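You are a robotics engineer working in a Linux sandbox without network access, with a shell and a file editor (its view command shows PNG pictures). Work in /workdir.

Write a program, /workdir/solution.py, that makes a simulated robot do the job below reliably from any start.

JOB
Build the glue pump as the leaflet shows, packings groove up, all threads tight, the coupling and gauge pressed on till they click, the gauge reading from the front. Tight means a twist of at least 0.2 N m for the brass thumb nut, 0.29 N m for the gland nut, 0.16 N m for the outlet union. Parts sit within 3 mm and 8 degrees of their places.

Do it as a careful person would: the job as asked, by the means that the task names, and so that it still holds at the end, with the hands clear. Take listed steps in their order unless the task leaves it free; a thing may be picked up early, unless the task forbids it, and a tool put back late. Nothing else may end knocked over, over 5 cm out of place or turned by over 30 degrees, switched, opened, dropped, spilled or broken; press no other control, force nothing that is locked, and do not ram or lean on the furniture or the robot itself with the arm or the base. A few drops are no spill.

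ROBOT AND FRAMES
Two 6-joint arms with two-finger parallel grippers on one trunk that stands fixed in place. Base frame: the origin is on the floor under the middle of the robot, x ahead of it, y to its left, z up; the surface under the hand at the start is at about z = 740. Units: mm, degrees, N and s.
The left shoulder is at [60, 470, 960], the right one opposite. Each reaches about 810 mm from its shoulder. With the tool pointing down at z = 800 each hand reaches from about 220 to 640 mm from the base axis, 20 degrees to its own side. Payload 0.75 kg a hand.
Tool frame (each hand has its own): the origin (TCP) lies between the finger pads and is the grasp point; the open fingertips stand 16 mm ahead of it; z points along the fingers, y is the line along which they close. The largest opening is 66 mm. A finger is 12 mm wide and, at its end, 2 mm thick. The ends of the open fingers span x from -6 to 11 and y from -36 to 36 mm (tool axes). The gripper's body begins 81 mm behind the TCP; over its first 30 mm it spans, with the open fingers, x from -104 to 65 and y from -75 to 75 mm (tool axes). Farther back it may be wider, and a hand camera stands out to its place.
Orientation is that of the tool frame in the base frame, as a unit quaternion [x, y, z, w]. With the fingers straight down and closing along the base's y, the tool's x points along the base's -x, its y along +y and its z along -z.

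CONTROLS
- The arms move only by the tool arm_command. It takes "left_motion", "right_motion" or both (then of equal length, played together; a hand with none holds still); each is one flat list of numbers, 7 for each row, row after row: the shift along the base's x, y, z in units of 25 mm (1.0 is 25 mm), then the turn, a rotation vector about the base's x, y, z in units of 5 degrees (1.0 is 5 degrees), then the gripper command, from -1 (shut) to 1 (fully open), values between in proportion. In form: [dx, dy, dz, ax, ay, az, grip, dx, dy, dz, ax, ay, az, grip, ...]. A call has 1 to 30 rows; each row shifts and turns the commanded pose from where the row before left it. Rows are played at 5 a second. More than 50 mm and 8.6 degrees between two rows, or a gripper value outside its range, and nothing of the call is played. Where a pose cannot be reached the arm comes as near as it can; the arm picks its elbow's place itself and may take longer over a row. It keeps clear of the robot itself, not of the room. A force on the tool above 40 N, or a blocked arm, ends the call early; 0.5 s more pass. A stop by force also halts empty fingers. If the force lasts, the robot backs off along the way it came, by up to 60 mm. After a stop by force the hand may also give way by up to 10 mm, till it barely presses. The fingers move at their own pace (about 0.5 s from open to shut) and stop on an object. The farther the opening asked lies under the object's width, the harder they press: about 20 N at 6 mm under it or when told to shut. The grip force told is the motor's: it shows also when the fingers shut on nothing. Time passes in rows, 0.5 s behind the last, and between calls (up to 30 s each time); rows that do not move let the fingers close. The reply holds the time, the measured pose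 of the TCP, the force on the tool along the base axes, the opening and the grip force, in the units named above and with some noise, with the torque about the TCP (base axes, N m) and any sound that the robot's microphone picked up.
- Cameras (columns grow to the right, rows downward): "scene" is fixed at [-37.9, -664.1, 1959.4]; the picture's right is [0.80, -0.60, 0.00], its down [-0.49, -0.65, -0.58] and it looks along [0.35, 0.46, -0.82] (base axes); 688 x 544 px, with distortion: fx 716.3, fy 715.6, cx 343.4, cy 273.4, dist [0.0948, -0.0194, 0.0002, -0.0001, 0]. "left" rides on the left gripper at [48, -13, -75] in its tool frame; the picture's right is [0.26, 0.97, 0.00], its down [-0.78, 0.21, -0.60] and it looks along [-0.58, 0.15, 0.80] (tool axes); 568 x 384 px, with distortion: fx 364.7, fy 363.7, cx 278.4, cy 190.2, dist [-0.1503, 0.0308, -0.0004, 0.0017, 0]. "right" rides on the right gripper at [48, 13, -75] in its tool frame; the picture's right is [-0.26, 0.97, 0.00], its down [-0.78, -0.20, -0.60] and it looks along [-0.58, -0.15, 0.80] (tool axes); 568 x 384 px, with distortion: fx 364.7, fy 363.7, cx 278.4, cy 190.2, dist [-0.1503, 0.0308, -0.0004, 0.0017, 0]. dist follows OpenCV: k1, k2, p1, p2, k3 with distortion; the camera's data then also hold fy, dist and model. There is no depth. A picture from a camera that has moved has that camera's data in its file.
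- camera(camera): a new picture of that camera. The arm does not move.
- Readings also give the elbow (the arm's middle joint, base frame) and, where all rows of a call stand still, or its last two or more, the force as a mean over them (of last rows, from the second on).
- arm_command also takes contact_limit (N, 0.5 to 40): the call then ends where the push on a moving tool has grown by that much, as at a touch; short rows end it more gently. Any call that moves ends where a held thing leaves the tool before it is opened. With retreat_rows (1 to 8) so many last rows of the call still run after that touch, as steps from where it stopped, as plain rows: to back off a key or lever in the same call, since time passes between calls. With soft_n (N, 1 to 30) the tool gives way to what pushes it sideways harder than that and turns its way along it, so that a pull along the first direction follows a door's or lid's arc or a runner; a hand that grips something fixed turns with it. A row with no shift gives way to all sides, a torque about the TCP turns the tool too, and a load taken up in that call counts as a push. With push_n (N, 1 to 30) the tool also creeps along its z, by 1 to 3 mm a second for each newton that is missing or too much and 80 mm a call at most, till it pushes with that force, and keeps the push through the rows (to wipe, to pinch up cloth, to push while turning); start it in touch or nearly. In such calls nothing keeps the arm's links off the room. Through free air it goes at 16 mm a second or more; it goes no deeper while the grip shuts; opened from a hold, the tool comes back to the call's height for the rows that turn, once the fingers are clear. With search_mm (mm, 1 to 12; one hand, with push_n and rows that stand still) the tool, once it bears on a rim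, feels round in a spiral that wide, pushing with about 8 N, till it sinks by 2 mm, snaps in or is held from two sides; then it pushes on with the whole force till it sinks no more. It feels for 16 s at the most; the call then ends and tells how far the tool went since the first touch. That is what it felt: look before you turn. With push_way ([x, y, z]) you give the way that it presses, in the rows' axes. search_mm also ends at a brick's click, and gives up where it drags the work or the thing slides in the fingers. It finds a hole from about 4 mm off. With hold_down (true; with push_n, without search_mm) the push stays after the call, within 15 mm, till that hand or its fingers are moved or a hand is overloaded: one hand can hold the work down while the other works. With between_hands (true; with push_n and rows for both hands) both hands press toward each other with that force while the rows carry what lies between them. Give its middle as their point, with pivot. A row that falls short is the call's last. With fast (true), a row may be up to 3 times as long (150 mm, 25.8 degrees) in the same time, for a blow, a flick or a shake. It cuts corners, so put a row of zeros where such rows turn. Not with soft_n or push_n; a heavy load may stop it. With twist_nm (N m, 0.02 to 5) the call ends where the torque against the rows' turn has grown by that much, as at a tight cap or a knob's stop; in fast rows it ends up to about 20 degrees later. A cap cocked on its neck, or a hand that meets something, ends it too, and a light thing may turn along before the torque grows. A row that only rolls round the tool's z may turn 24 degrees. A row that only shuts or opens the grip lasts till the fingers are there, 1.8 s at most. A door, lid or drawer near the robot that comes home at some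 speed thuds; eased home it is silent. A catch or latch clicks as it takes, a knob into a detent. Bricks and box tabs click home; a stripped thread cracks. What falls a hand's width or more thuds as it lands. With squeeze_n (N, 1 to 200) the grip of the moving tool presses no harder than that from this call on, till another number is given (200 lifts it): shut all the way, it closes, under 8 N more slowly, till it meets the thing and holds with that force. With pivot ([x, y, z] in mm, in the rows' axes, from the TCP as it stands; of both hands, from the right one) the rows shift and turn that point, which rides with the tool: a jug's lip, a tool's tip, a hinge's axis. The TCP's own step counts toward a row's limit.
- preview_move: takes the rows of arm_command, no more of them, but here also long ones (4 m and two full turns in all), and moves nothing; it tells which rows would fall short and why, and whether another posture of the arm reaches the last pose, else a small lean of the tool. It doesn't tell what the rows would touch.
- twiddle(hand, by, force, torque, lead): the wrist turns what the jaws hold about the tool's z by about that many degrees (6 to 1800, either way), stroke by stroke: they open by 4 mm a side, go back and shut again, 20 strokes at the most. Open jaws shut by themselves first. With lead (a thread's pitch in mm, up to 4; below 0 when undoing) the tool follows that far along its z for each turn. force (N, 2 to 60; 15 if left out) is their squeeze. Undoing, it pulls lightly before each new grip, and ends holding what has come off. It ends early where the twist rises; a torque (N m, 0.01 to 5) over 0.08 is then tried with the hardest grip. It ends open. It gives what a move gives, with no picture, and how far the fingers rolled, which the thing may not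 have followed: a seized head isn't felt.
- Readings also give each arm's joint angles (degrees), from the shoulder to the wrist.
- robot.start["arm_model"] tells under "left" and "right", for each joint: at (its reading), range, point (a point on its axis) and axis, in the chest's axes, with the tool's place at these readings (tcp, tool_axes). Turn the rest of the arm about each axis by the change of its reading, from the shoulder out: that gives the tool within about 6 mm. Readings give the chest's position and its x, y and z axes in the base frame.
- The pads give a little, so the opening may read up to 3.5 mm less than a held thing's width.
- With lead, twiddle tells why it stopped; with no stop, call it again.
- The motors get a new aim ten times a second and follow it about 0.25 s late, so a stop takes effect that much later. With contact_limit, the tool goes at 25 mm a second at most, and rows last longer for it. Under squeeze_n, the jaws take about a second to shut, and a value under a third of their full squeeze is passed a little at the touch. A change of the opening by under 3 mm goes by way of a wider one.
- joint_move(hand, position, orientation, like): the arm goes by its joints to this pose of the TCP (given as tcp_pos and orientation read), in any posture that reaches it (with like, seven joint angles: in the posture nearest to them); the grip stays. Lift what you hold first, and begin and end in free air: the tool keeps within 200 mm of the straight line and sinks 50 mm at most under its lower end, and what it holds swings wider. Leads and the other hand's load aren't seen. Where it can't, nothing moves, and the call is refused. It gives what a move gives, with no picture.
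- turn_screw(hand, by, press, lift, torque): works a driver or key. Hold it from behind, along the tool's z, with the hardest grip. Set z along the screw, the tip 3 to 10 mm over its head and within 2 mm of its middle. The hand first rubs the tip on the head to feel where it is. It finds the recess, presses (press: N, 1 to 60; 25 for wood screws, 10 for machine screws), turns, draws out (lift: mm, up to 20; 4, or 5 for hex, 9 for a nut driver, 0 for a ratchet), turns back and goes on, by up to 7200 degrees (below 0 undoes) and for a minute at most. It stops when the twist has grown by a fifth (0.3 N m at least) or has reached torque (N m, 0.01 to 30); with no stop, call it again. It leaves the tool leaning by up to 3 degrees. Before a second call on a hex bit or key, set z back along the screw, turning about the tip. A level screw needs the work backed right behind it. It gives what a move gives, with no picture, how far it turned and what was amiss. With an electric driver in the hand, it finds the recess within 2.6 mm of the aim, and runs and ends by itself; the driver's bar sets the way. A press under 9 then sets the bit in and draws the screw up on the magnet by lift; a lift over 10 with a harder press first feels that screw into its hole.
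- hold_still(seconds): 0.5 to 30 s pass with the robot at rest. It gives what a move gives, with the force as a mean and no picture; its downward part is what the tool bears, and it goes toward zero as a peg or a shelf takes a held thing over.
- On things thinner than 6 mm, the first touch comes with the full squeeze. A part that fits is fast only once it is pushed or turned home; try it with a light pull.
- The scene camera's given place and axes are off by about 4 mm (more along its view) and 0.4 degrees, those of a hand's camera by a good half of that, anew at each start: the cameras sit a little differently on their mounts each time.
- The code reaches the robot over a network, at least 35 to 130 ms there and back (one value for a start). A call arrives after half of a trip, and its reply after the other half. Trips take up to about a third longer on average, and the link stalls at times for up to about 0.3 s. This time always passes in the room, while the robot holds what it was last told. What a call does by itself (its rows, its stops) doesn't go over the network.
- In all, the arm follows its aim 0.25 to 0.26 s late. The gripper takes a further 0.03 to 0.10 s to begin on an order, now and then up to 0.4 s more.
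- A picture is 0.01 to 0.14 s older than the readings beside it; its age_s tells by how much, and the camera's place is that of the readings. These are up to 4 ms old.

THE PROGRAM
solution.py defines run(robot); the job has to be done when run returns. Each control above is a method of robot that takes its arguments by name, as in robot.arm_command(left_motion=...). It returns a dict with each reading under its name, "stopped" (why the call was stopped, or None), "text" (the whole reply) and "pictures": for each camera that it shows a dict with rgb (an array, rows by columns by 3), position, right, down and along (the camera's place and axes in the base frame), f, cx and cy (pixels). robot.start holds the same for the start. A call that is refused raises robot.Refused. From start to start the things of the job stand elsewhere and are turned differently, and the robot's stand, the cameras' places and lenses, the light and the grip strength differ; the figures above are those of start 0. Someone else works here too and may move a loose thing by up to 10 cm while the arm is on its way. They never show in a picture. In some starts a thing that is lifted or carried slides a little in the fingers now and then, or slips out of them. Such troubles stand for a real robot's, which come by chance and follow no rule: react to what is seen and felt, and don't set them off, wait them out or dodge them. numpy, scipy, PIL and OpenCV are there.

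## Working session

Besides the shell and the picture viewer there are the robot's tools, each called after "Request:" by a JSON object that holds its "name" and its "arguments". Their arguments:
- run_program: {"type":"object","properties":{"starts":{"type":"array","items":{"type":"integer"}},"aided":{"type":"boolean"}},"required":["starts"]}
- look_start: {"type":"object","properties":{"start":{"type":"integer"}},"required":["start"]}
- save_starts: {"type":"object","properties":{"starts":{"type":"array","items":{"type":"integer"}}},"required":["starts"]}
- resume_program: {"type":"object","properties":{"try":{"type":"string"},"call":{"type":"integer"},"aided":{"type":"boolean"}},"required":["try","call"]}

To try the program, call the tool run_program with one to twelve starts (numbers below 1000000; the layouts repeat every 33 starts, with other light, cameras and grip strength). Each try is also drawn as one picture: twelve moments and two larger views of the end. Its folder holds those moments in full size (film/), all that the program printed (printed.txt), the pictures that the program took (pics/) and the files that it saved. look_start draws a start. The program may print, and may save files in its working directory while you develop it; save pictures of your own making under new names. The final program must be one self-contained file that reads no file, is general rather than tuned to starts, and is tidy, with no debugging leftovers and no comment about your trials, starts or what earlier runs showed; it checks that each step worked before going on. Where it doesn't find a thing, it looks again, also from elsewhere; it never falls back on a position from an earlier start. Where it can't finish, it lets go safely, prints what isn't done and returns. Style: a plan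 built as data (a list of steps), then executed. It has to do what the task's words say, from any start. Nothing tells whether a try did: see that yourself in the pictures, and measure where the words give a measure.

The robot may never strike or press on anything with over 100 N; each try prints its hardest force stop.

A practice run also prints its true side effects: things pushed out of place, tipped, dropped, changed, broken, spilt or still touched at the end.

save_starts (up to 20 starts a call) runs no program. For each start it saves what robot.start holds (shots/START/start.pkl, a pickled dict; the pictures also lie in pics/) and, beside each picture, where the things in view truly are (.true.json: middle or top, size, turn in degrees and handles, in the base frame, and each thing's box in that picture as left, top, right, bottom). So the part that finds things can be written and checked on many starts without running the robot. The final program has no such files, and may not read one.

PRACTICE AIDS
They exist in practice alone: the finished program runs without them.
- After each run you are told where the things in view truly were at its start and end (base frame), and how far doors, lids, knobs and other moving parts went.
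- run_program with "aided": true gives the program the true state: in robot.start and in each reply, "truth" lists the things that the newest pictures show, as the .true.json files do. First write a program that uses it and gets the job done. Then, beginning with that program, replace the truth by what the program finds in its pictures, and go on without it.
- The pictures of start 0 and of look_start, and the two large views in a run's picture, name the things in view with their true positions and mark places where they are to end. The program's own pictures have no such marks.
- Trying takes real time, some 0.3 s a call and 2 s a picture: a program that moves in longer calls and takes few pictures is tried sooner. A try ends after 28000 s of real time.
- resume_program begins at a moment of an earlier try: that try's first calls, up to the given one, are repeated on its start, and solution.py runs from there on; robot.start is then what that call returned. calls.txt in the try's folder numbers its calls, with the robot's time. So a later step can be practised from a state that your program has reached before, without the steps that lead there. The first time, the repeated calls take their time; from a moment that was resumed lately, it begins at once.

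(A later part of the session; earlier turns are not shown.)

Request:
{"name": "run_program", "arguments": {"starts": [1,2,3,6,8,12,13,20], "aided": true}}

```text
start 1: the program ran to its end; ended at 2059 s after 1309 calls; force stops 1, the hardest at 40 N; side effects: none; picture: runs/029_start1/film.png
truly, at the start (base frame, mm): pump foot middle [445.0, 96.0, 800.0], turned -94.0 degrees; ceramic valve seat middle [612.0, 517.0, 748.0], turned -138.0 degrees; large steel ball middle [341.0, 28.0, 749.0], turned 107.0 degrees; brass ball cage middle [419.0, 498.0, 757.0], turned 162.0 degrees; pump cylinder middle [346.0, 573.0, 778.0], turned -11.0 degrees; orange gasket middle [405.0, 409.0, 744.0], turned -84.0 degrees; pump piston middle [301.0, 466.0, 790.0], turned 124.0 degrees; top casting middle [541.0, 354.0, 761.0], turned 40.0 degrees; support ring middle [384.0, -346.0, 744.0], turned -77.0 degrees; blue packing middle [556.0, 22.0, 744.0], turned -168.0 degrees; white packing middle [529.0, -264.0, 744.0], turned -90.0 degrees; blue packing middle [570.0, -149.0, 744.0], turned -72.0 degrees; small steel ball middle [287.0, 301.0, 747.0], turned -24.0 degrees; brass thumb nut middle [601.0, 103.0, 747.0], turned 151.0 degrees; brass thumb nut middle [447.0, -164.0, 747.0], turned -149.0 degrees; brass thumb nut middle [296.0, -118.0, 747.0], turned 163.0 degrees
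truly, at the end (base frame, mm): pump foot middle [443.0, 98.0, 800.0], turned -96.0 degrees; pump cylinder middle [430.0, 98.0, 798.0], turned -71.0 degrees; orange gasket middle [430.0, 99.0, 826.0], turned -129.0 degrees; top casting middle [423.0, 112.0, 851.0], turned 25.0 degrees; brass thumb nut middle [487.0, 93.0, 854.0], turned 86.0 degrees; brass thumb nut middle [396.0, 52.0, 854.0], turned 75.0 degrees; brass thumb nut middle [406.0, 152.0, 854.0], turned -172.0 degrees; gland nut middle [430.0, 99.0, 874.0], turned 92.0 degrees; red rod coupling middle [429.0, 99.0, 904.0], turned -123.0 degrees; outlet union middle [430.0, 1.0, 783.0], turned -85.0 degrees; pressure gauge middle [449.0, 194.0, 781.0], turned -90.0 degrees; ball holder middle [367.0, 305.0, 746.0], turned -90.0 degrees
the left arm was stopped: stopped in row 4 (left hand): the force on the tool passed its limit at 40 N (the readings are from after the stop); the commanded pose is now the measured one; trying again

start 2: the program ran to its end; ended at 815 s after 392 calls; force stops 0; side effects: none; picture: runs/029_start2/film.png
truly, at the start (base frame, mm): pump foot middle [431.0, 133.0, 800.0], turned -126.0 degrees; ceramic valve seat middle [485.0, 421.0, 748.0], turned 154.0 degrees; large steel ball middle [597.0, 304.0, 749.0], turned -24.0 degrees; brass ball cage middle [445.0, 648.0, 757.0], turned 1.0 degrees; pump cylinder middle [469.0, 342.0, 778.0], turned 2.0 degrees; orange gasket middle [441.0, 575.0, 744.0], turned -34.0 degrees; pump piston middle [529.0, 569.0, 790.0], turned 70.0 degrees; top casting middle [645.0, 483.0, 761.0], turned 2.0 degrees; support ring middle [582.0, -49.0, 744.0], turned -179.0 degrees; blue packing middle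 [367.0, -42.0, 744.0], turned -58.0 degrees; white packing middle [482.0, -104.0, 744.0], turned -36.0 degrees; blue packing middle [454.0, -196.0, 744.0], turned -96.0 degrees; small steel ball middle [365.0, 613.0, 747.0], turned -159.0 degrees; brass thumb nut middle [306.0, -139.0, 747.0], turned -81.0 degrees; brass thumb nut middle [598.0, -253.0, 747.0], turned 112.0 degrees; brass thumb nut middle [676.0, -171.0, 747.0], turned 142.0 degrees
truly, at the end (base frame, mm): pump foot middle [431.0, 133.0, 800.0], turned -126.0 degrees; ceramic valve seat middle [420.0, 141.0, 768.0], turned -74.0 degrees; large steel ball middle [420.0, 141.0, 780.0], turned -2.0 degrees; brass ball cage middle [504.0, 706.0, 757.0], turned -104.0 degrees; pump cylinder middle [469.0, 342.0, 778.0], turned 2.0 degrees; orange gasket middle [441.0, 575.0, 744.0], turned -34.0 degrees; pump piston middle [529.0, 569.0, 790.0], turned 70.0 degrees; top casting middle [645.0, 483.0, 761.0], turned 2.0 degrees; support ring middle [582.0, -49.0, 744.0], turned -179.0 degrees; blue packing middle [367.0, -42.0, 744.0], turned -58.0 degrees; white packing middle [482.0, -104.0, 744.0], turned -36.0 degrees; blue packing middle [454.0, -196.0, 744.0], turned -96.0 degrees; small steel ball middle [365.0, 613.0, 747.0], turned -159.0 degrees; brass thumb nut middle [306.0, -139.0, 747.0], turned -81.0 degrees; brass thumb nut middle [598.0, -253.0, 747.0], turned 112.0 degrees; brass thumb nut middle [676.0, -171.0, 747.0], turned 142.0 degrees
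the valve seat did not go on; trying again
the valve seat did not go on; trying again
the left arm was stopped: stopped in row 6 (left hand): the held thing left the tool; the commanded pose is now the measured one; trying again
the ball cage could not be picked up; trying again
the ball cage could not be picked up; trying again
the ball cage could not be picked up
Not done: ball cage, cylinder, gasket, piston, top casting, thumb nut, thumb nut, thumb nut, support ring, blue packing, white packing, blue packing, gland nut, coupling, small ball, outlet union, gauge

start 3: the program ran to its end; ended at 2068 s after 1235 calls; force stops 2, the hardest at 40 N; side effects: none; picture: runs/029_start3/film.png
truly, at the start (base frame, mm): pump foot middle [444.0, 59.0, 800.0], turned -73.0 degrees; ceramic valve seat middle [278.0, 416.0, 748.0], turned -147.0 degrees; large steel ball middle [392.0, 298.0, 749.0], turned 85.0 degrees; brass ball cage middle [385.0, 542.0, 757.0], turned 109.0 degrees; pump cylinder middle [253.0, 64.0, 778.0], turned 81.0 degrees; orange gasket middle [277.0, 156.0, 744.0], turned 37.0 degrees; pump piston middle [341.0, 446.0, 790.0], turned 174.0 degrees; top casting middle [500.0, 300.0, 761.0], turned -50.0 degrees; support ring middle [308.0, -29.0, 744.0], turned 67.0 degrees; blue packing middle [325.0, -185.0, 744.0], turned 15.0 degrees; white packing middle [377.0, -260.0, 744.0], turned -89.0 degrees; blue packing middle [332.0, -241.0, 744.0], turned -101.0 degrees; brass thumb nut middle [538.0, -106.0, 747.0], turned 95.0 degrees; brass thumb nut middle [409.0, -370.0, 747.0], turned 103.0 degrees; brass thumb nut middle [288.0, -384.0, 747.0], turned 165.0 degrees; gland nut middle [455.0, -125.0, 751.0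], turned 75.0 degrees
truly, at the end (base frame, mm): pump foot middle [445.0, 58.0, 800.0], turned -73.0 degrees; pump cylinder middle [433.0, 54.0, 798.0], turned 94.0 degrees; orange gasket middle [433.0, 54.0, 826.0], turned -93.0 degrees; pump piston middle [433.0, 53.0, 852.0], turned 117.0 degrees; top casting middle [447.0, 58.0, 851.0], turned -73.0 degrees; brass thumb nut middle [489.0, 71.0, 854.0], turned 53.0 degrees; brass thumb nut middle [391.0, 94.0, 854.0], turned -103.0 degrees; brass thumb nut middle [420.0, -2.0, 854.0], turned -80.0 degrees; gland nut middle [433.0, 54.0, 874.0], turned 104.0 degrees; red rod coupling middle [438.0, 60.0, 910.0], turned 105.0 degrees; outlet union middle [530.0, -185.0, 762.0], turned -18.0 degrees; pressure gauge middle [448.0, -221.0, 755.0], turned -113.0 degrees; ball holder middle [317.0, 305.0, 746.0], turned -90.0 degrees
the valve seat did not go on; trying again
the fingers did not close on the blue packing; trying again
the blue packing did not go on; trying again
the left arm was stopped: stopped in row 5 (left hand): the force on the tool passed its limit at 40 N (the readings are from after the stop); the commanded pose is now the measured one; trying again
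the left arm was stopped: stopped in row 5 (left hand): the force on the tool passed its limit at 40 N (the readings are from after the stop); the commanded pose is now the measured one; trying again
the right arm was stopped: stopped in row 3 (right hand): the held thing left the tool; the commanded pose is now the measured one; trying again
no hand can move the coupling to its place; trying again
no hand can move the coupling to its place; trying again
no hand can move the coupling to its place
Not done: coupling, small ball, outlet union, gauge

start 6: the program ran to its end; ended at 1851 s after 1102 calls; force stops 0; side effects: gp check on the floor; picture: runs/029_start6/film.png
truly, at the start (base frame, mm): pump foot middle [451.0, 67.0, 800.0], turned 158.0 degrees; ceramic valve seat middle [305.0, 394.0, 748.0], turned -29.0 degrees; brass ball cage middle [306.0, 271.0, 757.0], turned -30.0 degrees; pump cylinder middle [438.0, 280.0, 778.0], turned -83.0 degrees; orange gasket middle [436.0, 448.0, 744.0], turned 13.0 degrees; pump piston middle [542.0, 453.0, 790.0], turned -95.0 degrees; top casting middle [587.0, 340.0, 761.0], turned -5.0 degrees; support ring middle [553.0, -83.0, 744.0], turned 58.0 degrees; blue packing middle [446.0, -217.0, 744.0], turned -99.0 degrees; white packing middle [338.0, -219.0, 744.0], turned -121.0 degrees; blue packing middle [465.0, -285.0, 744.0], turned -66.0 degrees; small steel ball middle [339.0, -91.0, 747.0], turned -165.0 degrees; brass thumb nut middle [485.0, -140.0, 747.0], turned 36.0 degrees; brass thumb nut middle [673.0, -358.0, 747.0], turned 80.0 degrees; brass thumb nut middle [368.0, -148.0, 747.0], turned 93.0 degrees; gland nut middle [604.0, -254.0, 751.0], turned 115.0 degrees
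truly, at the end (base frame, mm): pump foot middle [449.0, 71.0, 800.0], turned 159.0 degrees; top casting middle [468.0, 85.0, 851.0], turned -80.0 degrees; brass thumb nut middle [511.0, 92.0, 854.0], turned 83.0 degrees; gland nut middle [454.0, 83.0, 874.0], turned 139.0 degrees; red rod coupling middle [451.0, 85.0, 906.0], turned 52.0 degrees; outlet union middle [497.0, -73.0, 762.0], turned 130.0 degrees; pressure gauge middle [543.0, -350.0, 755.0], turned -62.0 degrees; ball holder middle [367.0, 255.0, 746.0], turned -90.0 degrees
the fingers did not close on the blue packing; trying again
the fingers did not close on the small ball; trying again
the small ball was not found; trying again
the small ball was not found; trying again
the small ball was not found
Not done: small ball, outlet union, gauge

start 8: the program ran to its end; ended at 2519 s after 1504 calls; force stops 1, the hardest at 40 N; side effects: none; picture: runs/029_start8/film.png
truly, at the start (base frame, mm): pump foot middle [463.0, 177.0, 800.0], turned 154.0 degrees; ceramic valve seat middle [594.0, 568.0, 748.0], turned 86.0 degrees; large steel ball middle [430.0, 433.0, 749.0], turned 178.0 degrees; brass ball cage middle [548.0, 625.0, 757.0], turned 52.0 degrees; pump cylinder middle [438.0, 378.0, 778.0], turned -95.0 degrees; orange gasket middle [354.0, 558.0, 744.0], turned -175.0 degrees; pump piston middle [455.0, 510.0, 790.0], turned -50.0 degrees; top casting middle [590.0, 438.0, 761.0], turned -26.0 degrees; support ring middle [613.0, -64.0, 744.0], turned 7.0 degrees; blue packing middle [528.0, 23.0, 744.0], turned -66.0 degrees; white packing middle [385.0, -222.0, 744.0], turned 105.0 degrees; blue packing middle [471.0, -196.0, 744.0], turned -99.0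 degrees; brass thumb nut middle [352.0, -123.0, 747.0], turned 169.0 degrees; brass thumb nut middle [287.0, 44.0, 747.0], turned 170.0 degrees; brass thumb nut middle [412.0, 30.0, 747.0], turned -122.0 degrees; gland nut middle [441.0, -387.0, 751.0], turned 119.0 degrees
truly, at the end (base frame, mm): pump foot middle [461.0, 180.0, 800.0], turned 155.0 degrees; pump cylinder middle [466.0, 191.0, 798.0], turned -118.0 degrees; orange gasket middle [466.0, 191.0, 826.0], turned 108.0 degrees; top casting middle [481.0, 193.0, 851.0], turned -85.0 degrees; brass thumb nut middle [434.0, 239.0, 854.0], turned -177.0 degrees; brass thumb nut middle [525.0, 197.0, 854.0], turned -176.0 degrees; brass thumb nut middle [442.0, 139.0, 854.0], turned -131.0 degrees; gland nut middle [467.0, 191.0, 874.0], turned 119.0 degrees; red rod coupling middle [466.0, 192.0, 904.0], turned -175.0 degrees; outlet union middle [375.0, 224.0, 783.0], turned -144.0 degrees; pressure gauge middle [276.0, 142.0, 754.0], turned 129.0 degrees; ball holder middle [367.0, 355.0, 746.0], turned -90.0 degrees
the left arm was stopped: stopped in row 3 (left hand): the force on the tool passed its limit at 40 N (the readings are from after the stop); the commanded pose is now the measured one; trying again
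the left arm was stopped: stopped in row 8 (left hand): the held thing left the tool; the commanded pose is now the measured one; trying again
the gauge could not be picked up; trying again
the gauge could not be picked up
Not done: gauge

start 12: the program ran to its end; ended at 1599 s after 987 calls; force stops 0; side effects: gp ball on the floor; picture: runs/029_start12/film.png
truly, at the start (base frame, mm): pump foot middle [419.0, 135.0, 800.0], turned -91.0 degrees; ceramic valve seat middle [258.0, 453.0, 748.0], turned -29.0 degrees; large steel ball middle [551.0, 134.0, 749.0], turned -131.0 degrees; brass ball cage middle [330.0, 398.0, 757.0], turned -37.0 degrees; pump cylinder middle [281.0, 188.0, 778.0], turned 135.0 degrees; orange gasket middle [348.0, 538.0, 744.0], turned -69.0 degrees; pump piston middle [568.0, 482.0, 790.0], turned -53.0 degrees; top casting middle [473.0, 339.0, 761.0], turned 171.0 degrees; support ring middle [280.0, -303.0, 744.0], turned -152.0 degrees; blue packing middle [314.0, -145.0, 744.0], turned -96.0 degrees; white packing middle [384.0, -158.0, 744.0], turned 88.0 degrees; blue packing middle [319.0, -89.0, 744.0], turned -107.0 degrees; small steel ball middle [257.0, 319.0, 747.0], turned -80.0 degrees; brass thumb nut middle [412.0, -37.0, 747.0], turned -15.0 degrees; brass thumb nut middle [443.0, -107.0, 747.0], turned 150.0 degrees; gland nut middle [513.0, -75.0, 751.0], turned 67.0 degrees
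truly, at the end (base frame, mm): pump foot middle [417.0, 135.0, 800.0], turned -93.0 degrees; pump cylinder middle [404.0, 135.0, 798.0], turned 140.0 degrees; orange gasket middle [403.0, 135.0, 826.0], turned -144.0 degrees; pump piston middle [404.0, 135.0, 852.0], turned -110.0 degrees; top casting middle [396.0, 123.0, 851.0], turned 148.0 degrees; small steel ball middle [257.0, 319.0, 747.0], turned -80.0 degrees; brass thumb nut middle [378.0, 187.0, 854.0], turned 1.0 degrees; brass thumb nut middle [373.0, 87.0, 854.0], turned 141.0 degrees; brass thumb nut middle [462.0, 133.0, 854.0], turned -175.0 degrees; gland nut middle [404.0, 135.0, 874.0], turned 93.0 degrees; red rod coupling middle [241.0, -197.0, 753.0], turned -36.0 degrees; outlet union middle [316.0, 115.0, 762.0], turned 176.0 degrees; pressure gauge middle [489.0, -271.0, 755.0], turned -90.0 degrees; ball holder middle [318.0, 310.0, 746.0], turned -92.0 degrees
no coupling was found; trying again
no coupling was found; trying again
no coupling was found; trying again
no coupling was found
Not done: coupling, small ball, outlet union, gauge

start 13: the program ran to its end; ended at 462 s after 274 calls; force stops 0; side effects: none; picture: runs/029_start13/film.png
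truly, at the start (base frame, mm): pump foot middle [420.0, 113.0, 800.0], turned -102.0 degrees; ceramic valve seat middle [502.0, 471.0, 748.0], turned -142.0 degrees; large steel ball middle [325.0, 475.0, 749.0], turned -64.0 degrees; brass ball cage middle [451.0, 568.0, 757.0], turned 62.0 degrees; pump cylinder middle [228.0, 8.0, 778.0], turned 0.0 degrees; orange gasket middle [264.0, 498.0, 744.0], turned -176.0 degrees; pump piston middle [437.0, 297.0, 790.0], turned -141.0 degrees; top casting middle [651.0, 403.0, 761.0], turned -126.0 degrees; support ring middle [519.0, -332.0, 744.0], turned 72.0 degrees; blue packing middle [366.0, -137.0, 744.0], turned -89.0 degrees; white packing middle [385.0, -312.0, 744.0], turned -124.0 degrees; blue packing middle [321.0, -239.0, 744.0], turned -56.0 degrees; small steel ball middle [348.0, 383.0, 747.0], turned 170.0 degrees; brass thumb nut middle [396.0, -65.0, 747.0], turned -91.0 degrees; brass thumb nut middle [295.0, -107.0, 747.0], turned -103.0 degrees; brass thumb nut middle [502.0, -277.0, 747.0], turned 15.0 degrees
truly, at the end (base frame, mm): pump foot middle [420.0, 113.0, 800.0], turned -102.0 degrees; brass ball cage middle [408.0, 117.0, 785.0], turned -3.0 degrees; pump cylinder middle [408.0, 117.0, 798.0], turned -19.0 degrees; orange gasket middle [408.0, 117.0, 826.0], turned 86.0 degrees; pump piston middle [403.0, 233.0, 768.0], turned 171.0 degrees; top casting middle [651.0, 403.0, 761.0], turned -126.0 degrees; support ring middle [519.0, -332.0, 744.0], turned 72.0 degrees; blue packing middle [366.0, -137.0, 744.0], turned -89.0 degrees; white packing middle [385.0, -312.0, 744.0], turned -124.0 degrees; blue packing middle [321.0, -239.0, 744.0], turned -56.0 degrees; small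 steel ball middle [348.0, 383.0, 747.0], turned 170.0 degrees; brass thumb nut middle [396.0, -65.0, 747.0], turned -91.0 degrees; brass thumb nut middle [295.0, -107.0, 747.0], turned -103.0 degrees; brass thumb nut middle [502.0, -277.0, 747.0], turned 15.0 degrees; gland nut middle [425.0, -156.0, 751.0], turned -165.0 degrees; red rod coupling middle [213.0, -290.0, 753.0], turned 25.0 degrees
the left arm was stopped: stopped in row 2 (left hand): the held thing left the tool; the commanded pose is now the measured one; trying again
the piston was not found; trying again
the piston was not found; trying again
the piston was not found
Not done: piston, top casting, thumb nut, thumb nut, thumb nut, support ring, blue packing, white packing, blue packing, gland nut, coupling, small ball, outlet union, gauge

start 20: the program ran to its end; ended at 2442 s after 1413 calls; force stops 0; side effects: none; picture: runs/029_start20/film.png
truly, at the start (base frame, mm): pump foot middle [444.0, 71.0, 800.0], turned -158.0 degrees; ceramic valve seat middle [246.0, 143.0, 748.0], turned 130.0 degrees; large steel ball middle [376.0, 272.0, 749.0], turned -93.0 degrees; brass ball cage middle [320.0, 423.0, 757.0], turned 147.0 degrees; pump cylinder middle [453.0, 249.0, 778.0], turned -105.0 degrees; orange gasket middle [481.0, 431.0, 744.0], turned -127.0 degrees; pump piston middle [498.0, 517.0, 790.0], turned -2.0 degrees; top casting middle [612.0, 386.0, 761.0], turned 7.0 degrees; support ring middle [348.0, -112.0, 744.0], turned -70.0 degrees; blue packing middle [384.0, -185.0, 744.0], turned -110.0 degrees; white packing middle [294.0, -209.0, 744.0], turned -102.0 degrees; blue packing middle [397.0, -246.0, 744.0], turned -73.0 degrees; small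 steel ball middle [329.0, 472.0, 747.0], turned 75.0 degrees; brass thumb nut middle [591.0, -380.0, 747.0], turned 36.0 degrees; brass thumb nut middle [475.0, -81.0, 747.0], turned -45.0 degrees; brass thumb nut middle [361.0, -444.0, 747.0], turned 90.0 degrees
truly, at the end (base frame, mm): pump foot middle [444.0, 72.0, 800.0], turned -157.0 degrees; pump cylinder middle [439.0, 83.0, 798.0], turned -122.0 degrees; orange gasket middle [439.0, 84.0, 826.0], turned 96.0 degrees; top casting middle [448.0, 95.0, 851.0], turned -38.0 degrees; brass thumb nut middle [474.0, 130.0, 854.0], turned 78.0 degrees; brass thumb nut middle [461.0, 30.0, 854.0], turned -28.0 degrees; brass thumb nut middle [381.0, 91.0, 854.0], turned 86.0 degrees; gland nut middle [439.0, 83.0, 874.0], turned 48.0 degrees; red rod coupling middle [439.0, 84.0, 904.0], turned 54.0 degrees; pressure gauge middle [532.0, 112.0, 782.0], turned -158.0 degrees; ball holder middle [317.0, 255.0, 746.0], turned -90.0 degrees
```

```bash
cd /workdir && cat > dev/n.sh <<'E'
#!/bin/bash
# notes of a run: n.sh RUN_start from to [width]
d=/workdir/runs/$1; sed 's/np.float64//g; s/np.int64//g; s/  */ /g; s/(the readings are from after the stop)//; s/; the commanded pose is now the measured one//' $d/notes.txt | awk -v a=${2:-0} -v b=${3:-99999} '$1>=a && $1<=b' | cut -c1-${4:-200}
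E
for s in 1 2 3 6 8 12 13 20; do echo "== $s"; grep -h "TROUBLE\|FAILED" runs/029_start$s/notes.txt | cut -c1-150 | sed 's/(the readings.*//; s/; the comm.*//'; grep -h "heard" runs/029_start$s/replies.txt | sed 's/^\([0-9]*\) .*heard:\([^|]*\).*/\1\2/' | tr '\n' ';'; echo; done
```

```text
== 1
307 TROUBLE  why=the left arm was stopped: stopped in row 4 (left hand): the force on the tool passed its limit at 40 N 
724 FAILED entry  truth=ring(429,98,143 t6 y-146) #57
1023 snap ;1298 snap ;
== 2
76 FAILED entry  truth=seat(420,140,33 t1 y-70) #6
90 FAILED entry  truth=seat(420,140,33 t1 y-70) #9
108 FAILED entry  truth=seat(420,140,31 t1 y-74) #12
110 TROUBLE  why=the valve seat did not go on
144 FAILED entry  truth=seat(420,140,33 t0 y-75) #16
163 FAILED entry  truth=seat(420,140,33 t1 y-74) #19
184 FAILED entry  truth=seat(421,140,34 t2 y-74) #22
186 TROUBLE  why=the valve seat did not go on
263 TROUBLE  why=the left arm was stopped: stopped in row 6 (left hand): the held thing left the tool
306 TROUBLE  why=the ball cage could not be picked up
348 TROUBLE  why=the ball cage could not be picked up
390 TROUBLE  why=the ball cage could not be picked up

== 3
71 FAILED entry  truth=seat(431,55,31 t1 y20) #4
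89 FAILED entry  truth=seat(432,54,31 t1 y20) #7
110 FAILED entry  truth=seat(431,55,31 t1 y20) #10
112 TROUBLE  why=the valve seat did not go on
303 FAILED entry  truth=piston(432,53,116 t0 y124) #40
937 TROUBLE  why=the fingers did not close on the blue packing
960 FAILED entry  truth=packing(431,55,119 t0 y-97) packing(430,54,146 t10 y42) #88
971 FAILED entry  truth=packing(431,56,119 t0 y-97) packing(430,55,160 t35 y39) #91
991 FAILED entry  truth=packing(431,56,119 t0 y-97) packing(429,53,160 t55 y31) #94
993 TROUBLE  why=the blue packing did not go on
1141 TROUBLE  why=the left arm was stopped: stopped in row 5 (left hand): the force on the tool passed its limit at 40 N 
1181 TROUBLE  why=the left arm was stopped: stopped in row 5 (left hand): the force on the tool passed its limit at 40 N 
1231 TROUBLE  why=the right arm was stopped: stopped in row 3 (right hand): the held thing left the tool
1231 TROUBLE  why=no hand can move the coupling to its place
1231 TROUBLE  why=no hand can move the coupling to its place
1231 TROUBLE  why=no hand can move the coupling to its place

== 6
70 FAILED entry  truth=seat(454,80,31 t1 y94) #4
829 TROUBLE  why=the fingers did not close on the blue packing
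1031 TROUBLE  why=the fingers did not close on the small ball
1054 TROUBLE  why=the small ball was not found
1077 TROUBLE  why=the small ball was not found
1100 TROUBLE  why=the small ball was not found
1032 thud, thud;
== 8
277 FAILED entry  truth=casting(486,188,128 t10 y-83) #33
1326 TROUBLE  why=the left arm was stopped: stopped in row 3 (left hand): the force on the tool passed its limit at 40 N 
1354 TROUBLE  why=the left arm was stopped: stopped in row 8 (left hand): the held thing left the tool
1430 TROUBLE  why=the gauge could not be picked up
1502 TROUBLE  why=the gauge could not be picked up
1099 snap;
== 12
985 TROUBLE  why=no coupling was found
985 TROUBLE  why=no coupling was found
985 TROUBLE  why=no coupling was found
985 TROUBLE  why=no coupling was found
100 thud;101 thud, thud;
== 13
66 FAILED entry  truth=seat(408,116,33 t1 y93) #4
214 TROUBLE  why=the left arm was stopped: stopped in row 2 (left hand): the held thing left the tool
234 TROUBLE  why=the piston was not found
253 TROUBLE  why=the piston was not found
272 TROUBLE  why=the piston was not found
213 thud;
== 20
69 FAILED entry  truth=seat(438,83,31 t1 y-5) #4
84 FAILED entry  truth=seat(438,83,31 t2 y-5) #7
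269 FAILED entry  truth=piston(440,83,118 t0 y-53) #36
1388 FAILED entry  truth= #117
1174 snap;1402 snap;1404 pop;
```

```bash
cd /workdir && for s in 1 3 6 8 12 20; do echo "== $s"; bash dev/n.sh 029_start$s | grep "tightened\|strokes" | sed 's/cost=//; s/arm=//' | paste - - | cut -c1-170; done; bash dev/n.sh 029_start2 0 330 170 | grep -v " pump \[\| trim "| head -70
```

```text
== 1
277 strokes 49.54 left lean=8 first=372 last=264	308 strokes 49.54 left lean=8 first=372 last=264
416 tightened rises=[0.15, 0.33, 0.25] turned=2286.00	442 strokes 18.62 left lean=0 first=396 last=216
575 tightened rises=[0.2, 0.19, 0.14, 0.19, 0.15, 0.15, 0.18, 0.12, 0.14, 0.19, 0.15, 0.15, 0.16, 0.14, 0.2] turned=2580.00	605 strokes 31.32 left lean=0 first=384 last=2
698 tightened rises=[0.27, 0.28, 0.31] turned=2310.00	891 strokes 28.68 left lean=0 first=396 last=216
971 tightened rises=[0.28, 0.6, 0.54] turned=1530.00	1132 strokes 97.01 right lean=29 first=96 last=36
1240 tightened rises=[0.33, 0.18, 0.21] turned=1140.00	
== 3
409 strokes 63.83 left lean=8 first=372 last=264	528 tightened rises=[0.18, 0.32, 0.28] turned=2232.00
557 strokes 26.57 left lean=0 first=396 last=216	678 tightened rises=[0.18, 0.16] turned=2790.00
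717 strokes 63.09 right lean=22 first=108 last=0	840 tightened rises=[0.3, 0.25, 0.28] turned=2268.00
1064 strokes 43.08 left lean=0 first=396 last=216	1142 strokes 35.08 left lean=0 first=396 last=216
1182 strokes 35.08 left lean=0 first=396 last=216	1202 tightened rises=[] turned=2130.00
== 6
327 strokes 68.36 left lean=8 first=360 last=252	448 tightened rises=[0.24, 0.51, 0.43] turned=2232.00
497 strokes 75.16 left lean=15 first=384 last=252	598 tightened rises=[0.13, 0.17, 0.25] turned=2244.00
641 strokes 18.79 left lean=0 first=408 last=228	733 tightened rises=[0.38, 0.48, 0.43] turned=2280.00
890 strokes 40.78 left lean=0 first=408 last=228	961 tightened rises=[0.27, 0.54, 0.51] turned=1530.00
== 8
330 strokes 18.55 left lean=0 first=408 last=228	440 tightened rises=[0.13, 0.12] turned=2790.00
471 strokes 23.39 left lean=0 first=420 last=240	569 tightened rises=[0.18, 0.14, 0.13, 0.4] turned=2370.00
624 strokes 18.61 left lean=0 first=420 last=240	725 tightened rises=[0.22, 0.23, 0.18] turned=2520.00
978 strokes 18.62 left lean=0 first=408 last=228	1051 tightened rises=[0.37, 0.47, 0.36] turned=1560.00
1194 strokes 61.89 left lean=15 first=420 last=312	1269 tightened rises=[0.22, 0.25, 0.45] turned=1188.00
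== 12
286 strokes 20.26 left lean=0 first=420 last=240	375 tightened rises=[0.22, 0.14, 0.19] turned=2250.00
424 strokes 18.71 left lean=0 first=420 last=240	515 tightened rises=[0.16, 0.31, 0.34] turned=2250.00
573 strokes 18.65 left lean=0 first=408 last=228	668 tightened rises=[0.17, 0.19, 0.19, 0.28] turned=2310.00
910 strokes 18.68 left lean=0 first=408 last=228	981 tightened rises=[0.46, 0.76, 0.56] turned=1530.00
== 20
356 strokes 89.56 right lean=36 first=84 last=12	523 tightened rises=[0.33, 0.24, 0.14] turned=2232.00
567 strokes 25.18 left lean=0 first=408 last=228	657 tightened rises=[0.3, 0.21, 0.26] turned=2280.00
685 strokes 26.65 left lean=0 first=396 last=216	782 tightened rises=[0.3, 0.3, 0.31] turned=2400.00
1046 strokes 29.48 left lean=0 first=408 last=228	1113 tightened rises=[0.26, 0.49, 0.42] turned=1530.00
1246 strokes 60.81 right lean=22 first=108 last=12	1323 tightened rises=[0.29, 0.14, 0.13] turned=1152.00
45 plan kind=valve seat arm=left lean=-12 cost=((12.286872802493292), (348), (336)) relay=None least=-12.71
48 pick [valve seat [484.1 419.8 740.0] s0.02 v1.00] moved=[-2.6 -3.5 0.0] yaw=-0.00 #1
52 search [valve seat [538.1 389.9 740.0] s0.00 v0.00] merits=[(0.54)] #2
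52 plan kind=valve seat arm=left lean=-12 cost=((14.547856396790134), (60), (336)) relay=None least=-10.45
55 pick [valve seat [538.4 389.5 740.0] s0.77 v1.00] moved=[ 0.2 -0.4 -0.0] yaw=-0.00 #3
60 grip opening=28.60 force=32.70 miss=[-2.2 -0.5 -2.1]
66 held [valve seat [414.9 137.4 792.2] s0.72 v0.80] moved=[-0.2 -0.7 0.4] tilt=[-0.3 -0.3 -0.5] #4
66 aim [pump foot [424.0 144.0 740.4] s0.91 v0.71] [valve seat [414.9 137.4 792.2] s0.00 v0.00] moved=[0.4 0.7 0.4] yaw=-0.00 #5
70 hover d=[ 1.2 -1.6 5.2] F=[-1.1 -0.3 -1.5] op=28.60
71 sunk d=[ 1.7 -0.2 0.3] F=[-0.9 1.5 9.4] op=28.60
73 wiggled d=[ 0.8 0.5 -0.9] F=[-5.1 7.0 8.3] op=28.60
75 wiggled d=[ 0.9 0.7 -1.1] F=[-1.3 2.5 11.2] op=28.60
76 FAILED entry truth=seat(420,140,33 t1 y-70) #6
82 held [valve seat [403.0 141.9 791.1] s0.72 v0.80] moved=[-0.1 0.0 0.2] tilt=[ 0.0 -0.2 0.0] #7
82 aim [pump foot [424.2 143.4 740.4] s0.88 v0.79] [valve seat [403.0 141.9 791.1] s0.00 v0.00] moved=[0.6 0.1 0.4] yaw=0.00 #8
84 hover d=[ 1.3 -1.2 4.4] F=[-8.6 11.6 3.7] op=28.60
85 sunk d=[ 1.3 -1.4 1.9] F=[-11.4 13.3 12.2] op=28.60
87 wiggled d=[ 0.8 0.7 -1.0] F=[-5.5 7.6 10.7] op=28.60
89 wiggled d=[ 0.3 1.0 -0.9] F=[ 2.1 -2.2 10.4] op=28.60
90 FAILED entry truth=seat(420,140,33 t1 y-70) #9
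96 held [valve seat [404.0 142.0 791.7] s0.73 v0.80] moved=[0.3 0.0 0.7] tilt=[-0.2 1.2 -0.3] #10
96 aim [pump foot [424.2 143.7 740.3] s0.87 v0.78] [valve seat [404.0 142.0 791.7] s0.00 v0.00] moved=[0.6 0.4 0.3] yaw=0.00 #11
102 hover d=[ 1.3 -1.9 5.9] F=[ 2.4 -2.1 -1.0] op=28.20
103 sunk d=[ 1.2 -1.7 1.8] F=[-11.0 11.4 11.6] op=28.20
105 wiggled d=[ 0.9 1.7 -3.2] F=[ 4.2 -2.6 10.9] op=28.20
107 wiggled d=[ 0.8 1.0 -3.4] F=[ 4.7 -3.5 11.2] op=28.20
108 FAILED entry truth=seat(420,140,31 t1 y-74) #12
110 TROUBLE why=the valve seat did not go on
120 plan kind=valve seat arm=left lean=-12 cost=((14.552296195102151), (60), (336)) relay=None least=-10.45
124 pick [valve seat [536.6 390.3 740.0] s0.75 v1.00] moved=[-1.8 0.7 -0.0] yaw=-0.00 #13
129 grip opening=28.20 force=33.30 miss=[-1.0 -0.8 -1.2]
135 held [valve seat [413.6 139.1 791.9] s0.75 v0.80] moved=[-0.3 -0.7 0.2] tilt=[-0.1 -0.3 -0.3] #14
135 aim [pump foot [424.1 143.5 740.3] s0.90 v0.72] [valve seat [413.6 139.1 791.9] s0.00 v0.00] moved=[0.5 0.1 0.3] yaw=-0.00 #15
138 hover d=[ 1.6 -1.4 6.1] F=[ 0.1 0.8 -0.5] op=28.20
139 sunk d=[ 1.7 -2.2 2.0] F=[-9.1 10.3 9.7] op=28.20
141 wiggled d=[ 3.2 -1.7 1.7] F=[ 6.3 -7.1 12.4] op=28.20
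143 wiggled d=[ 1.0 1.1 -1.6] F=[ 0.8 -1.8 12.9] op=28.20
144 FAILED entry truth=seat(420,140,33 t0 y-75) #16
150 held [valve seat [402.0 142.3 792.2] s0.71 v0.79] moved=[-0.3 0.1 0.0] tilt=[-0.1 -1.2 -0.3] #17
150 aim [pump foot [424.0 143.5 740.3] s0.87 v0.79] [valve seat [402.0 142.3 792.2] s0.00 v0.00] moved=[0.4 0.2 0.3] yaw=0.00 #18
157 hover d=[ 2.1 -2.2 7.0] F=[-5.7 7.6 -0.3] op=28.20
158 sunk d=[ 2.1 -2.6 1.9] F=[-10.6 12.1 11.2] op=28.20
160 wiggled d=[ 1.4 1.0 -0.9] F=[-7.5 8.8 13.7] op=28.20
162 wiggled d=[ 0.7 1.3 -0.8] F=[-2.7 3.3 9.5] op=28.20
163 FAILED entry truth=seat(420,140,33 t1 y-74) #19
169 held [valve seat [404.3 142.2 792.7] s0.72 v0.79] moved=[-0.1 -0.0 -0.1] tilt=[-0.0 -0.5 -0.1] #20
169 aim [pump foot [424.3 143.7 740.2] s0.89 v0.76] [valve seat [404.3 142.2 792.7] s0.00 v0.00] moved=[0.7 0.4 0.2] yaw=-0.00 #21
178 hover d=[ 1.3 -1.4 5.1] F=[-0.7 0.9 -1.3] op=28.20
179 sunk d=[ 1.0 0.6 -0.1] F=[-6.2 6.4 9.6] op=28.20
181 wiggled d=[ 1.6 0.7 -0.1] F=[ 3.3 -3.8 15.7] op=28.20
183 wiggled d=[1.6 0.7 0.0] F=[-1.8 1.8 12.7] op=28.20
184 FAILED entry truth=seat(421,140,34 t2 y-74) #22
186 TROUBLE why=the valve seat did not go on
196 plan kind=valve seat arm=left lean=-12 cost=((14.54311590644014), (60), (336)) relay=None least=-10.46
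200 pick [valve seat [537.0 389.4 740.0] s0.75 v1.00] moved=[ 0.4 -0.9 -0.0] yaw=-0.00 #23
207 grip opening=28.20 force=33.00 miss=[1.0 0.2 1.6]
213 held [valve seat [404.2 142.5 791.1] s0.73 v0.83] moved=[-0.1 -0.4 -0.0] tilt=[ 0.0 -0.5 0.1] #24
213 aim [pump foot [424.3 143.8 740.1] s0.89 v0.74] [valve seat [404.2 142.5 791.1] s0.00 v0.00] moved=[0.7 0.4 0.1] yaw=-0.00 #25
220 hover d=[ 1.5 -1.9 7.1] F=[-1.5 2.4 0.3] op=28.20
221 sunk d=[ 0.4 1.8 -5.0] F=[-5.0 5.7 7.1] op=28.20
222 down d=[0.3 0.8 1.4] F=[ 10.0 -11.5 -6.4] op=28.20
223 push d=[0.2 0.7 0.9] F=[ 7.7 -7.9 15.4] op=28.20
230 inspect [valve seat [423.9 143.1 760.1] s0.72 v1.00] [pump foot [424.0 143.6 740.6] s0.64 v0.70] d=[-0.1 -0.5 -0.5] all=0.72@-0.5 0.71@-0.3 0.46@4.1 0.46@5.1 0.42@6.3
230 DONE step=1 clock=447.00
230 plan kind=large ball arm=left lean=-12 cost=((17.527736630499135), (192), (336)) relay=None least=-7.47
234 pick [large ball [600.7 308.5 740.0] s0.59 v1.00] moved=[ 3.3 1.5 -0.0] yaw=-0.00 #28
237 grip opening=17.30 force=33.10 miss=[-0.4 -0.6 -0.1]
242 aim [pump [424.1 143.4 740.4] s0.72 v0.85] [large ball [415.5 136.7 800.1] s0.00 v0.00] moved=[0.5 0.1 0.4] yaw=0.00 #29
245 down d=[1.8 1.6 0.6] F=[ 3.9 -6.9 8.7] op=17.30
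251 inspect [large ball [424.4 143.2 770.2] s0.67 v1.00] [pump [424.0 143.5 740.1] s0.58 v0.82] d=[ 0.4 -0.2 -0.4] all=0.67@-0.4 0.60@2.2 0.51@6.0 0.54@7.4 0.41@9.4 0.32@
```

```bash
cd /workdir && for s in 1 2 3 6 8 12 13 20; do echo "$s $(stat -c %y runs/029_start$s/ov/001.jpg | cut -c12-19) $(stat -c %y runs/029_start$s/notes.txt | cut -c12-19) $(stat -c %y runs/029_start$s/film.png | cut -c12-19) $(grep ' grip ' runs/029_start$s/notes.txt | sed 's/.*force=\([0-9]*\).*/\1/' | tr '\n' ' ')"; done; echo; bash dev/n.sh 029_start8 330 440 | grep "stroke\|nut \[" | tail -9;  bash dev/n.sh 029_start3 557 678 | grep "stroke\|nut \[" | tail -8; bash dev/n.sh 029_start1 442 575 | grep "stroke\|nut \[" | sed -n '10,18p'
```

```text
1 21:59:05 22:57:05 00:00:00 24 25 25 24 8 24 25 24 25 24 25 24 24 25 25 24 25 25 24 25 25 25 24 24 25 
2 21:58:46 22:14:57 00:00:00 32 33 33 33 33 
3 21:58:47 22:59:15 00:00:00 21 21 22 22 22 5 21 22 21 21 21 22 22 22 22 14 21 22 22 21 
6 21:59:02 22:49:08 00:00:00 32 33 33 33 5 32 32 32 32 33 32 33 32 33 33 24 33 33 32 33 25 
8 21:59:06 23:03:53 00:00:00 21 22 21 22 8 22 21 22 22 22 22 22 21 22 21 22 21 22 22 22 21 21 22 22 22 22 21 22 
12 21:58:29 22:43:46 00:00:00 33 33 32 33 7 33 33 33 32 33 33 33 32 33 32 33 32 33 32 33 33 
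13 21:59:01 22:07:08 00:00:00 26 26 27 27 5 27 
20 21:58:49 23:06:54 00:00:00 26 27 26 27 6 26 27 27 26 26 27 27 26 27 26 26 26 27 27 26 27 26 27 27 26 26 27 

376 stroke turned=1440.00 twists=0.05/-0.06 -0.01/-0.14 op=25.40 d=[-0.2 -0.2 0.9] c=[-0.6 0.9 -4.8]
381 stroke turned=1620.00 twists=0.11/0.01 0.11/-0.01 op=25.40 d=[-0.8 -0.9 0.5] c=[-0.9 0.8 -5.4]
386 stroke turned=1800.00 twists=0.13/0.02 0.07/-0.05 op=25.40 d=[0.1 0.2 1.0] c=[-0.8 0.9 -6.0]
395 stroke turned=1980.00 twists=0.11/0.00 0.11/0.00 0.08/-0.02 0.07/0.00 0.09/0.00 0.08/-0.05 op=25.40 d=[-0.3 -0.3 0.1] c=[-0.8 1.0 -6.6]
404 stroke turned=2160.00 twists=0.05/-0.06 0.04/-0.06 0.07/-0.04 0.10/0.03 0.09/0.00 0.15/0.02 op=25.40 d=[-0.5 -0.6 0.5] c=[-0.7 1.0 -7.2]
411 stroke turned=2280.00 twists=0.12/0.01 0.18/0.07 0.20/0.09 0.20/0.13 op=25.40 d=[-1.5 4.5 0.4] c=[-0.5 0.7 -7.2]
419 stroke turned=2430.00 twists=0.12/0.02 0.17/0.06 0.18/0.07 0.15/0.08 0.21/0.12 op=26.10 d=[ 0.0 0.0 -0.4] c=[-0.8 1.0 -7.2]
428 stroke turned=2610.00 twists=0.19/0.08 0.18/0.07 0.15/0.04 0.19/0.12 0.11/0.02 0.20/0.07 op=22.40 d=[6.8 7.9 0.0] c=[-1.0 0.9 -7.2]
437 stroke turned=2790.00 twists=0.16/0.05 0.20/0.09 0.20/0.09 0.18/0.11 0.10/0.02 0.19/0.06 op=22.40 d=[ 7.2 8.3 -0.7] c=[-0.9 1.0 -7.2]
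619 stroke turned=1620.00 twists=0.07/0.07 0.07/0.01 op=25.60 d=[-0.0 -0.0 -0.5] c=[ 0.5 0.6 -5.4]
624 stroke turned=1800.00 twists=0.04/0.04 0.12/0.06 op=25.60 d=[ 0.1 0.1 -0.2] c=[ 0.2 0.4 -6.0]
633 stroke turned=1980.00 twists=0.05/0.00 0.09/0.00 0.03/0.03 0.07/0.00 0.13/0.00 0.09/0.03 op=25.60 d=[-0.9 -0.7 -0.5] c=[ 0.3 0.6 -6.6]
642 stroke turned=2160.00 twists=0.01/-0.04 0.06/-0.03 0.03/0.03 0.08/0.01 0.11/-0.02 0.03/-0.03 op=25.60 d=[-0.3 -0.3 0.3] c=[ 0.3 0.7 -7.2]
651 stroke turned=2340.00 twists=0.06/0.01 0.08/-0.01 0.03/0.03 0.10/0.03 0.11/-0.02 0.09/0.03 op=25.40 d=[0.2 0.1 0.7] c=[ 0.0 0.7 -7.2]
660 stroke turned=2520.00 twists=0.08/0.03 0.01/-0.08 0.08/0.08 0.11/0.04 0.14/0.01 0.24/0.18 op=25.60 d=[-0.1 0.1 -0.6] c=[ 0.1 1.0 -7.2]
666 stroke turned=2610.00 twists=0.09/0.04 0.15/0.06 0.16/0.16 op=25.60 d=[ 0.2 -0.0 0.2] c=[-0.0 0.8 -7.2]
675 stroke turned=2790.00 twists=0.10/0.05 0.13/0.04 0.09/0.09 0.07/0.00 0.11/-0.02 0.10/0.04 op=25.60 d=[-0.5 -0.4 0.4] c=[-0.0 0.9 -7.2]
488 stroke turned=1440.00 twists=0.14/0.01 0.04/0.02 op=25.40 d=[-1.1 -0.8 1.0] c=[ 1.0 0.0 -4.8]
493 stroke turned=1620.00 twists=0.08/-0.06 0.12/0.10 op=25.40 d=[-1.3 -0.9 1.7] c=[ 0.9 0.2 -5.4]
498 stroke turned=1800.00 twists=0.16/0.02 -0.02/-0.04 op=25.40 d=[-1.3 -0.9 -1.2] c=[ 0.7 0.0 -6.0]
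507 stroke turned=1980.00 twists=0.06/0.00 0.10/0.00 0.05/-0.08 0.02/0.00 0.02/0.00 -0.02/-0.04 op=25.40 d=[-0.5 -0.4 1.9] c=[ 0.8 0.3 -6.6]
516 stroke turned=2160.00 twists=0.06/-0.01 0.05/-0.05 0.02/-0.12 0.12/0.09 0.03/0.00 0.22/0.20 op=25.40 d=[ 0.1 -0.3 -0.3] c=[ 0.7 0.3 -7.2]
520 stroke turned=2190.00 twists=0.25/0.19 op=25.90 d=[ 0.4 -0.2 -1.0] c=[ 0.8 0.2 -7.2]
524 stroke turned=2220.00 twists=0.20/0.14 op=25.90 d=[1.2 0.2 0.3] c=[ 0.8 0.2 -7.2]
528 stroke turned=2250.00 twists=0.25/0.19 op=25.40 d=[-5.0 -0.6 0.0] c=[ 0.7 0.2 -7.2]
532 stroke turned=2280.00 twists=0.21/0.15 op=25.90 d=[ 0.5 -0.2 0.9] c=[ 0.7 0.3 -7.2]
```

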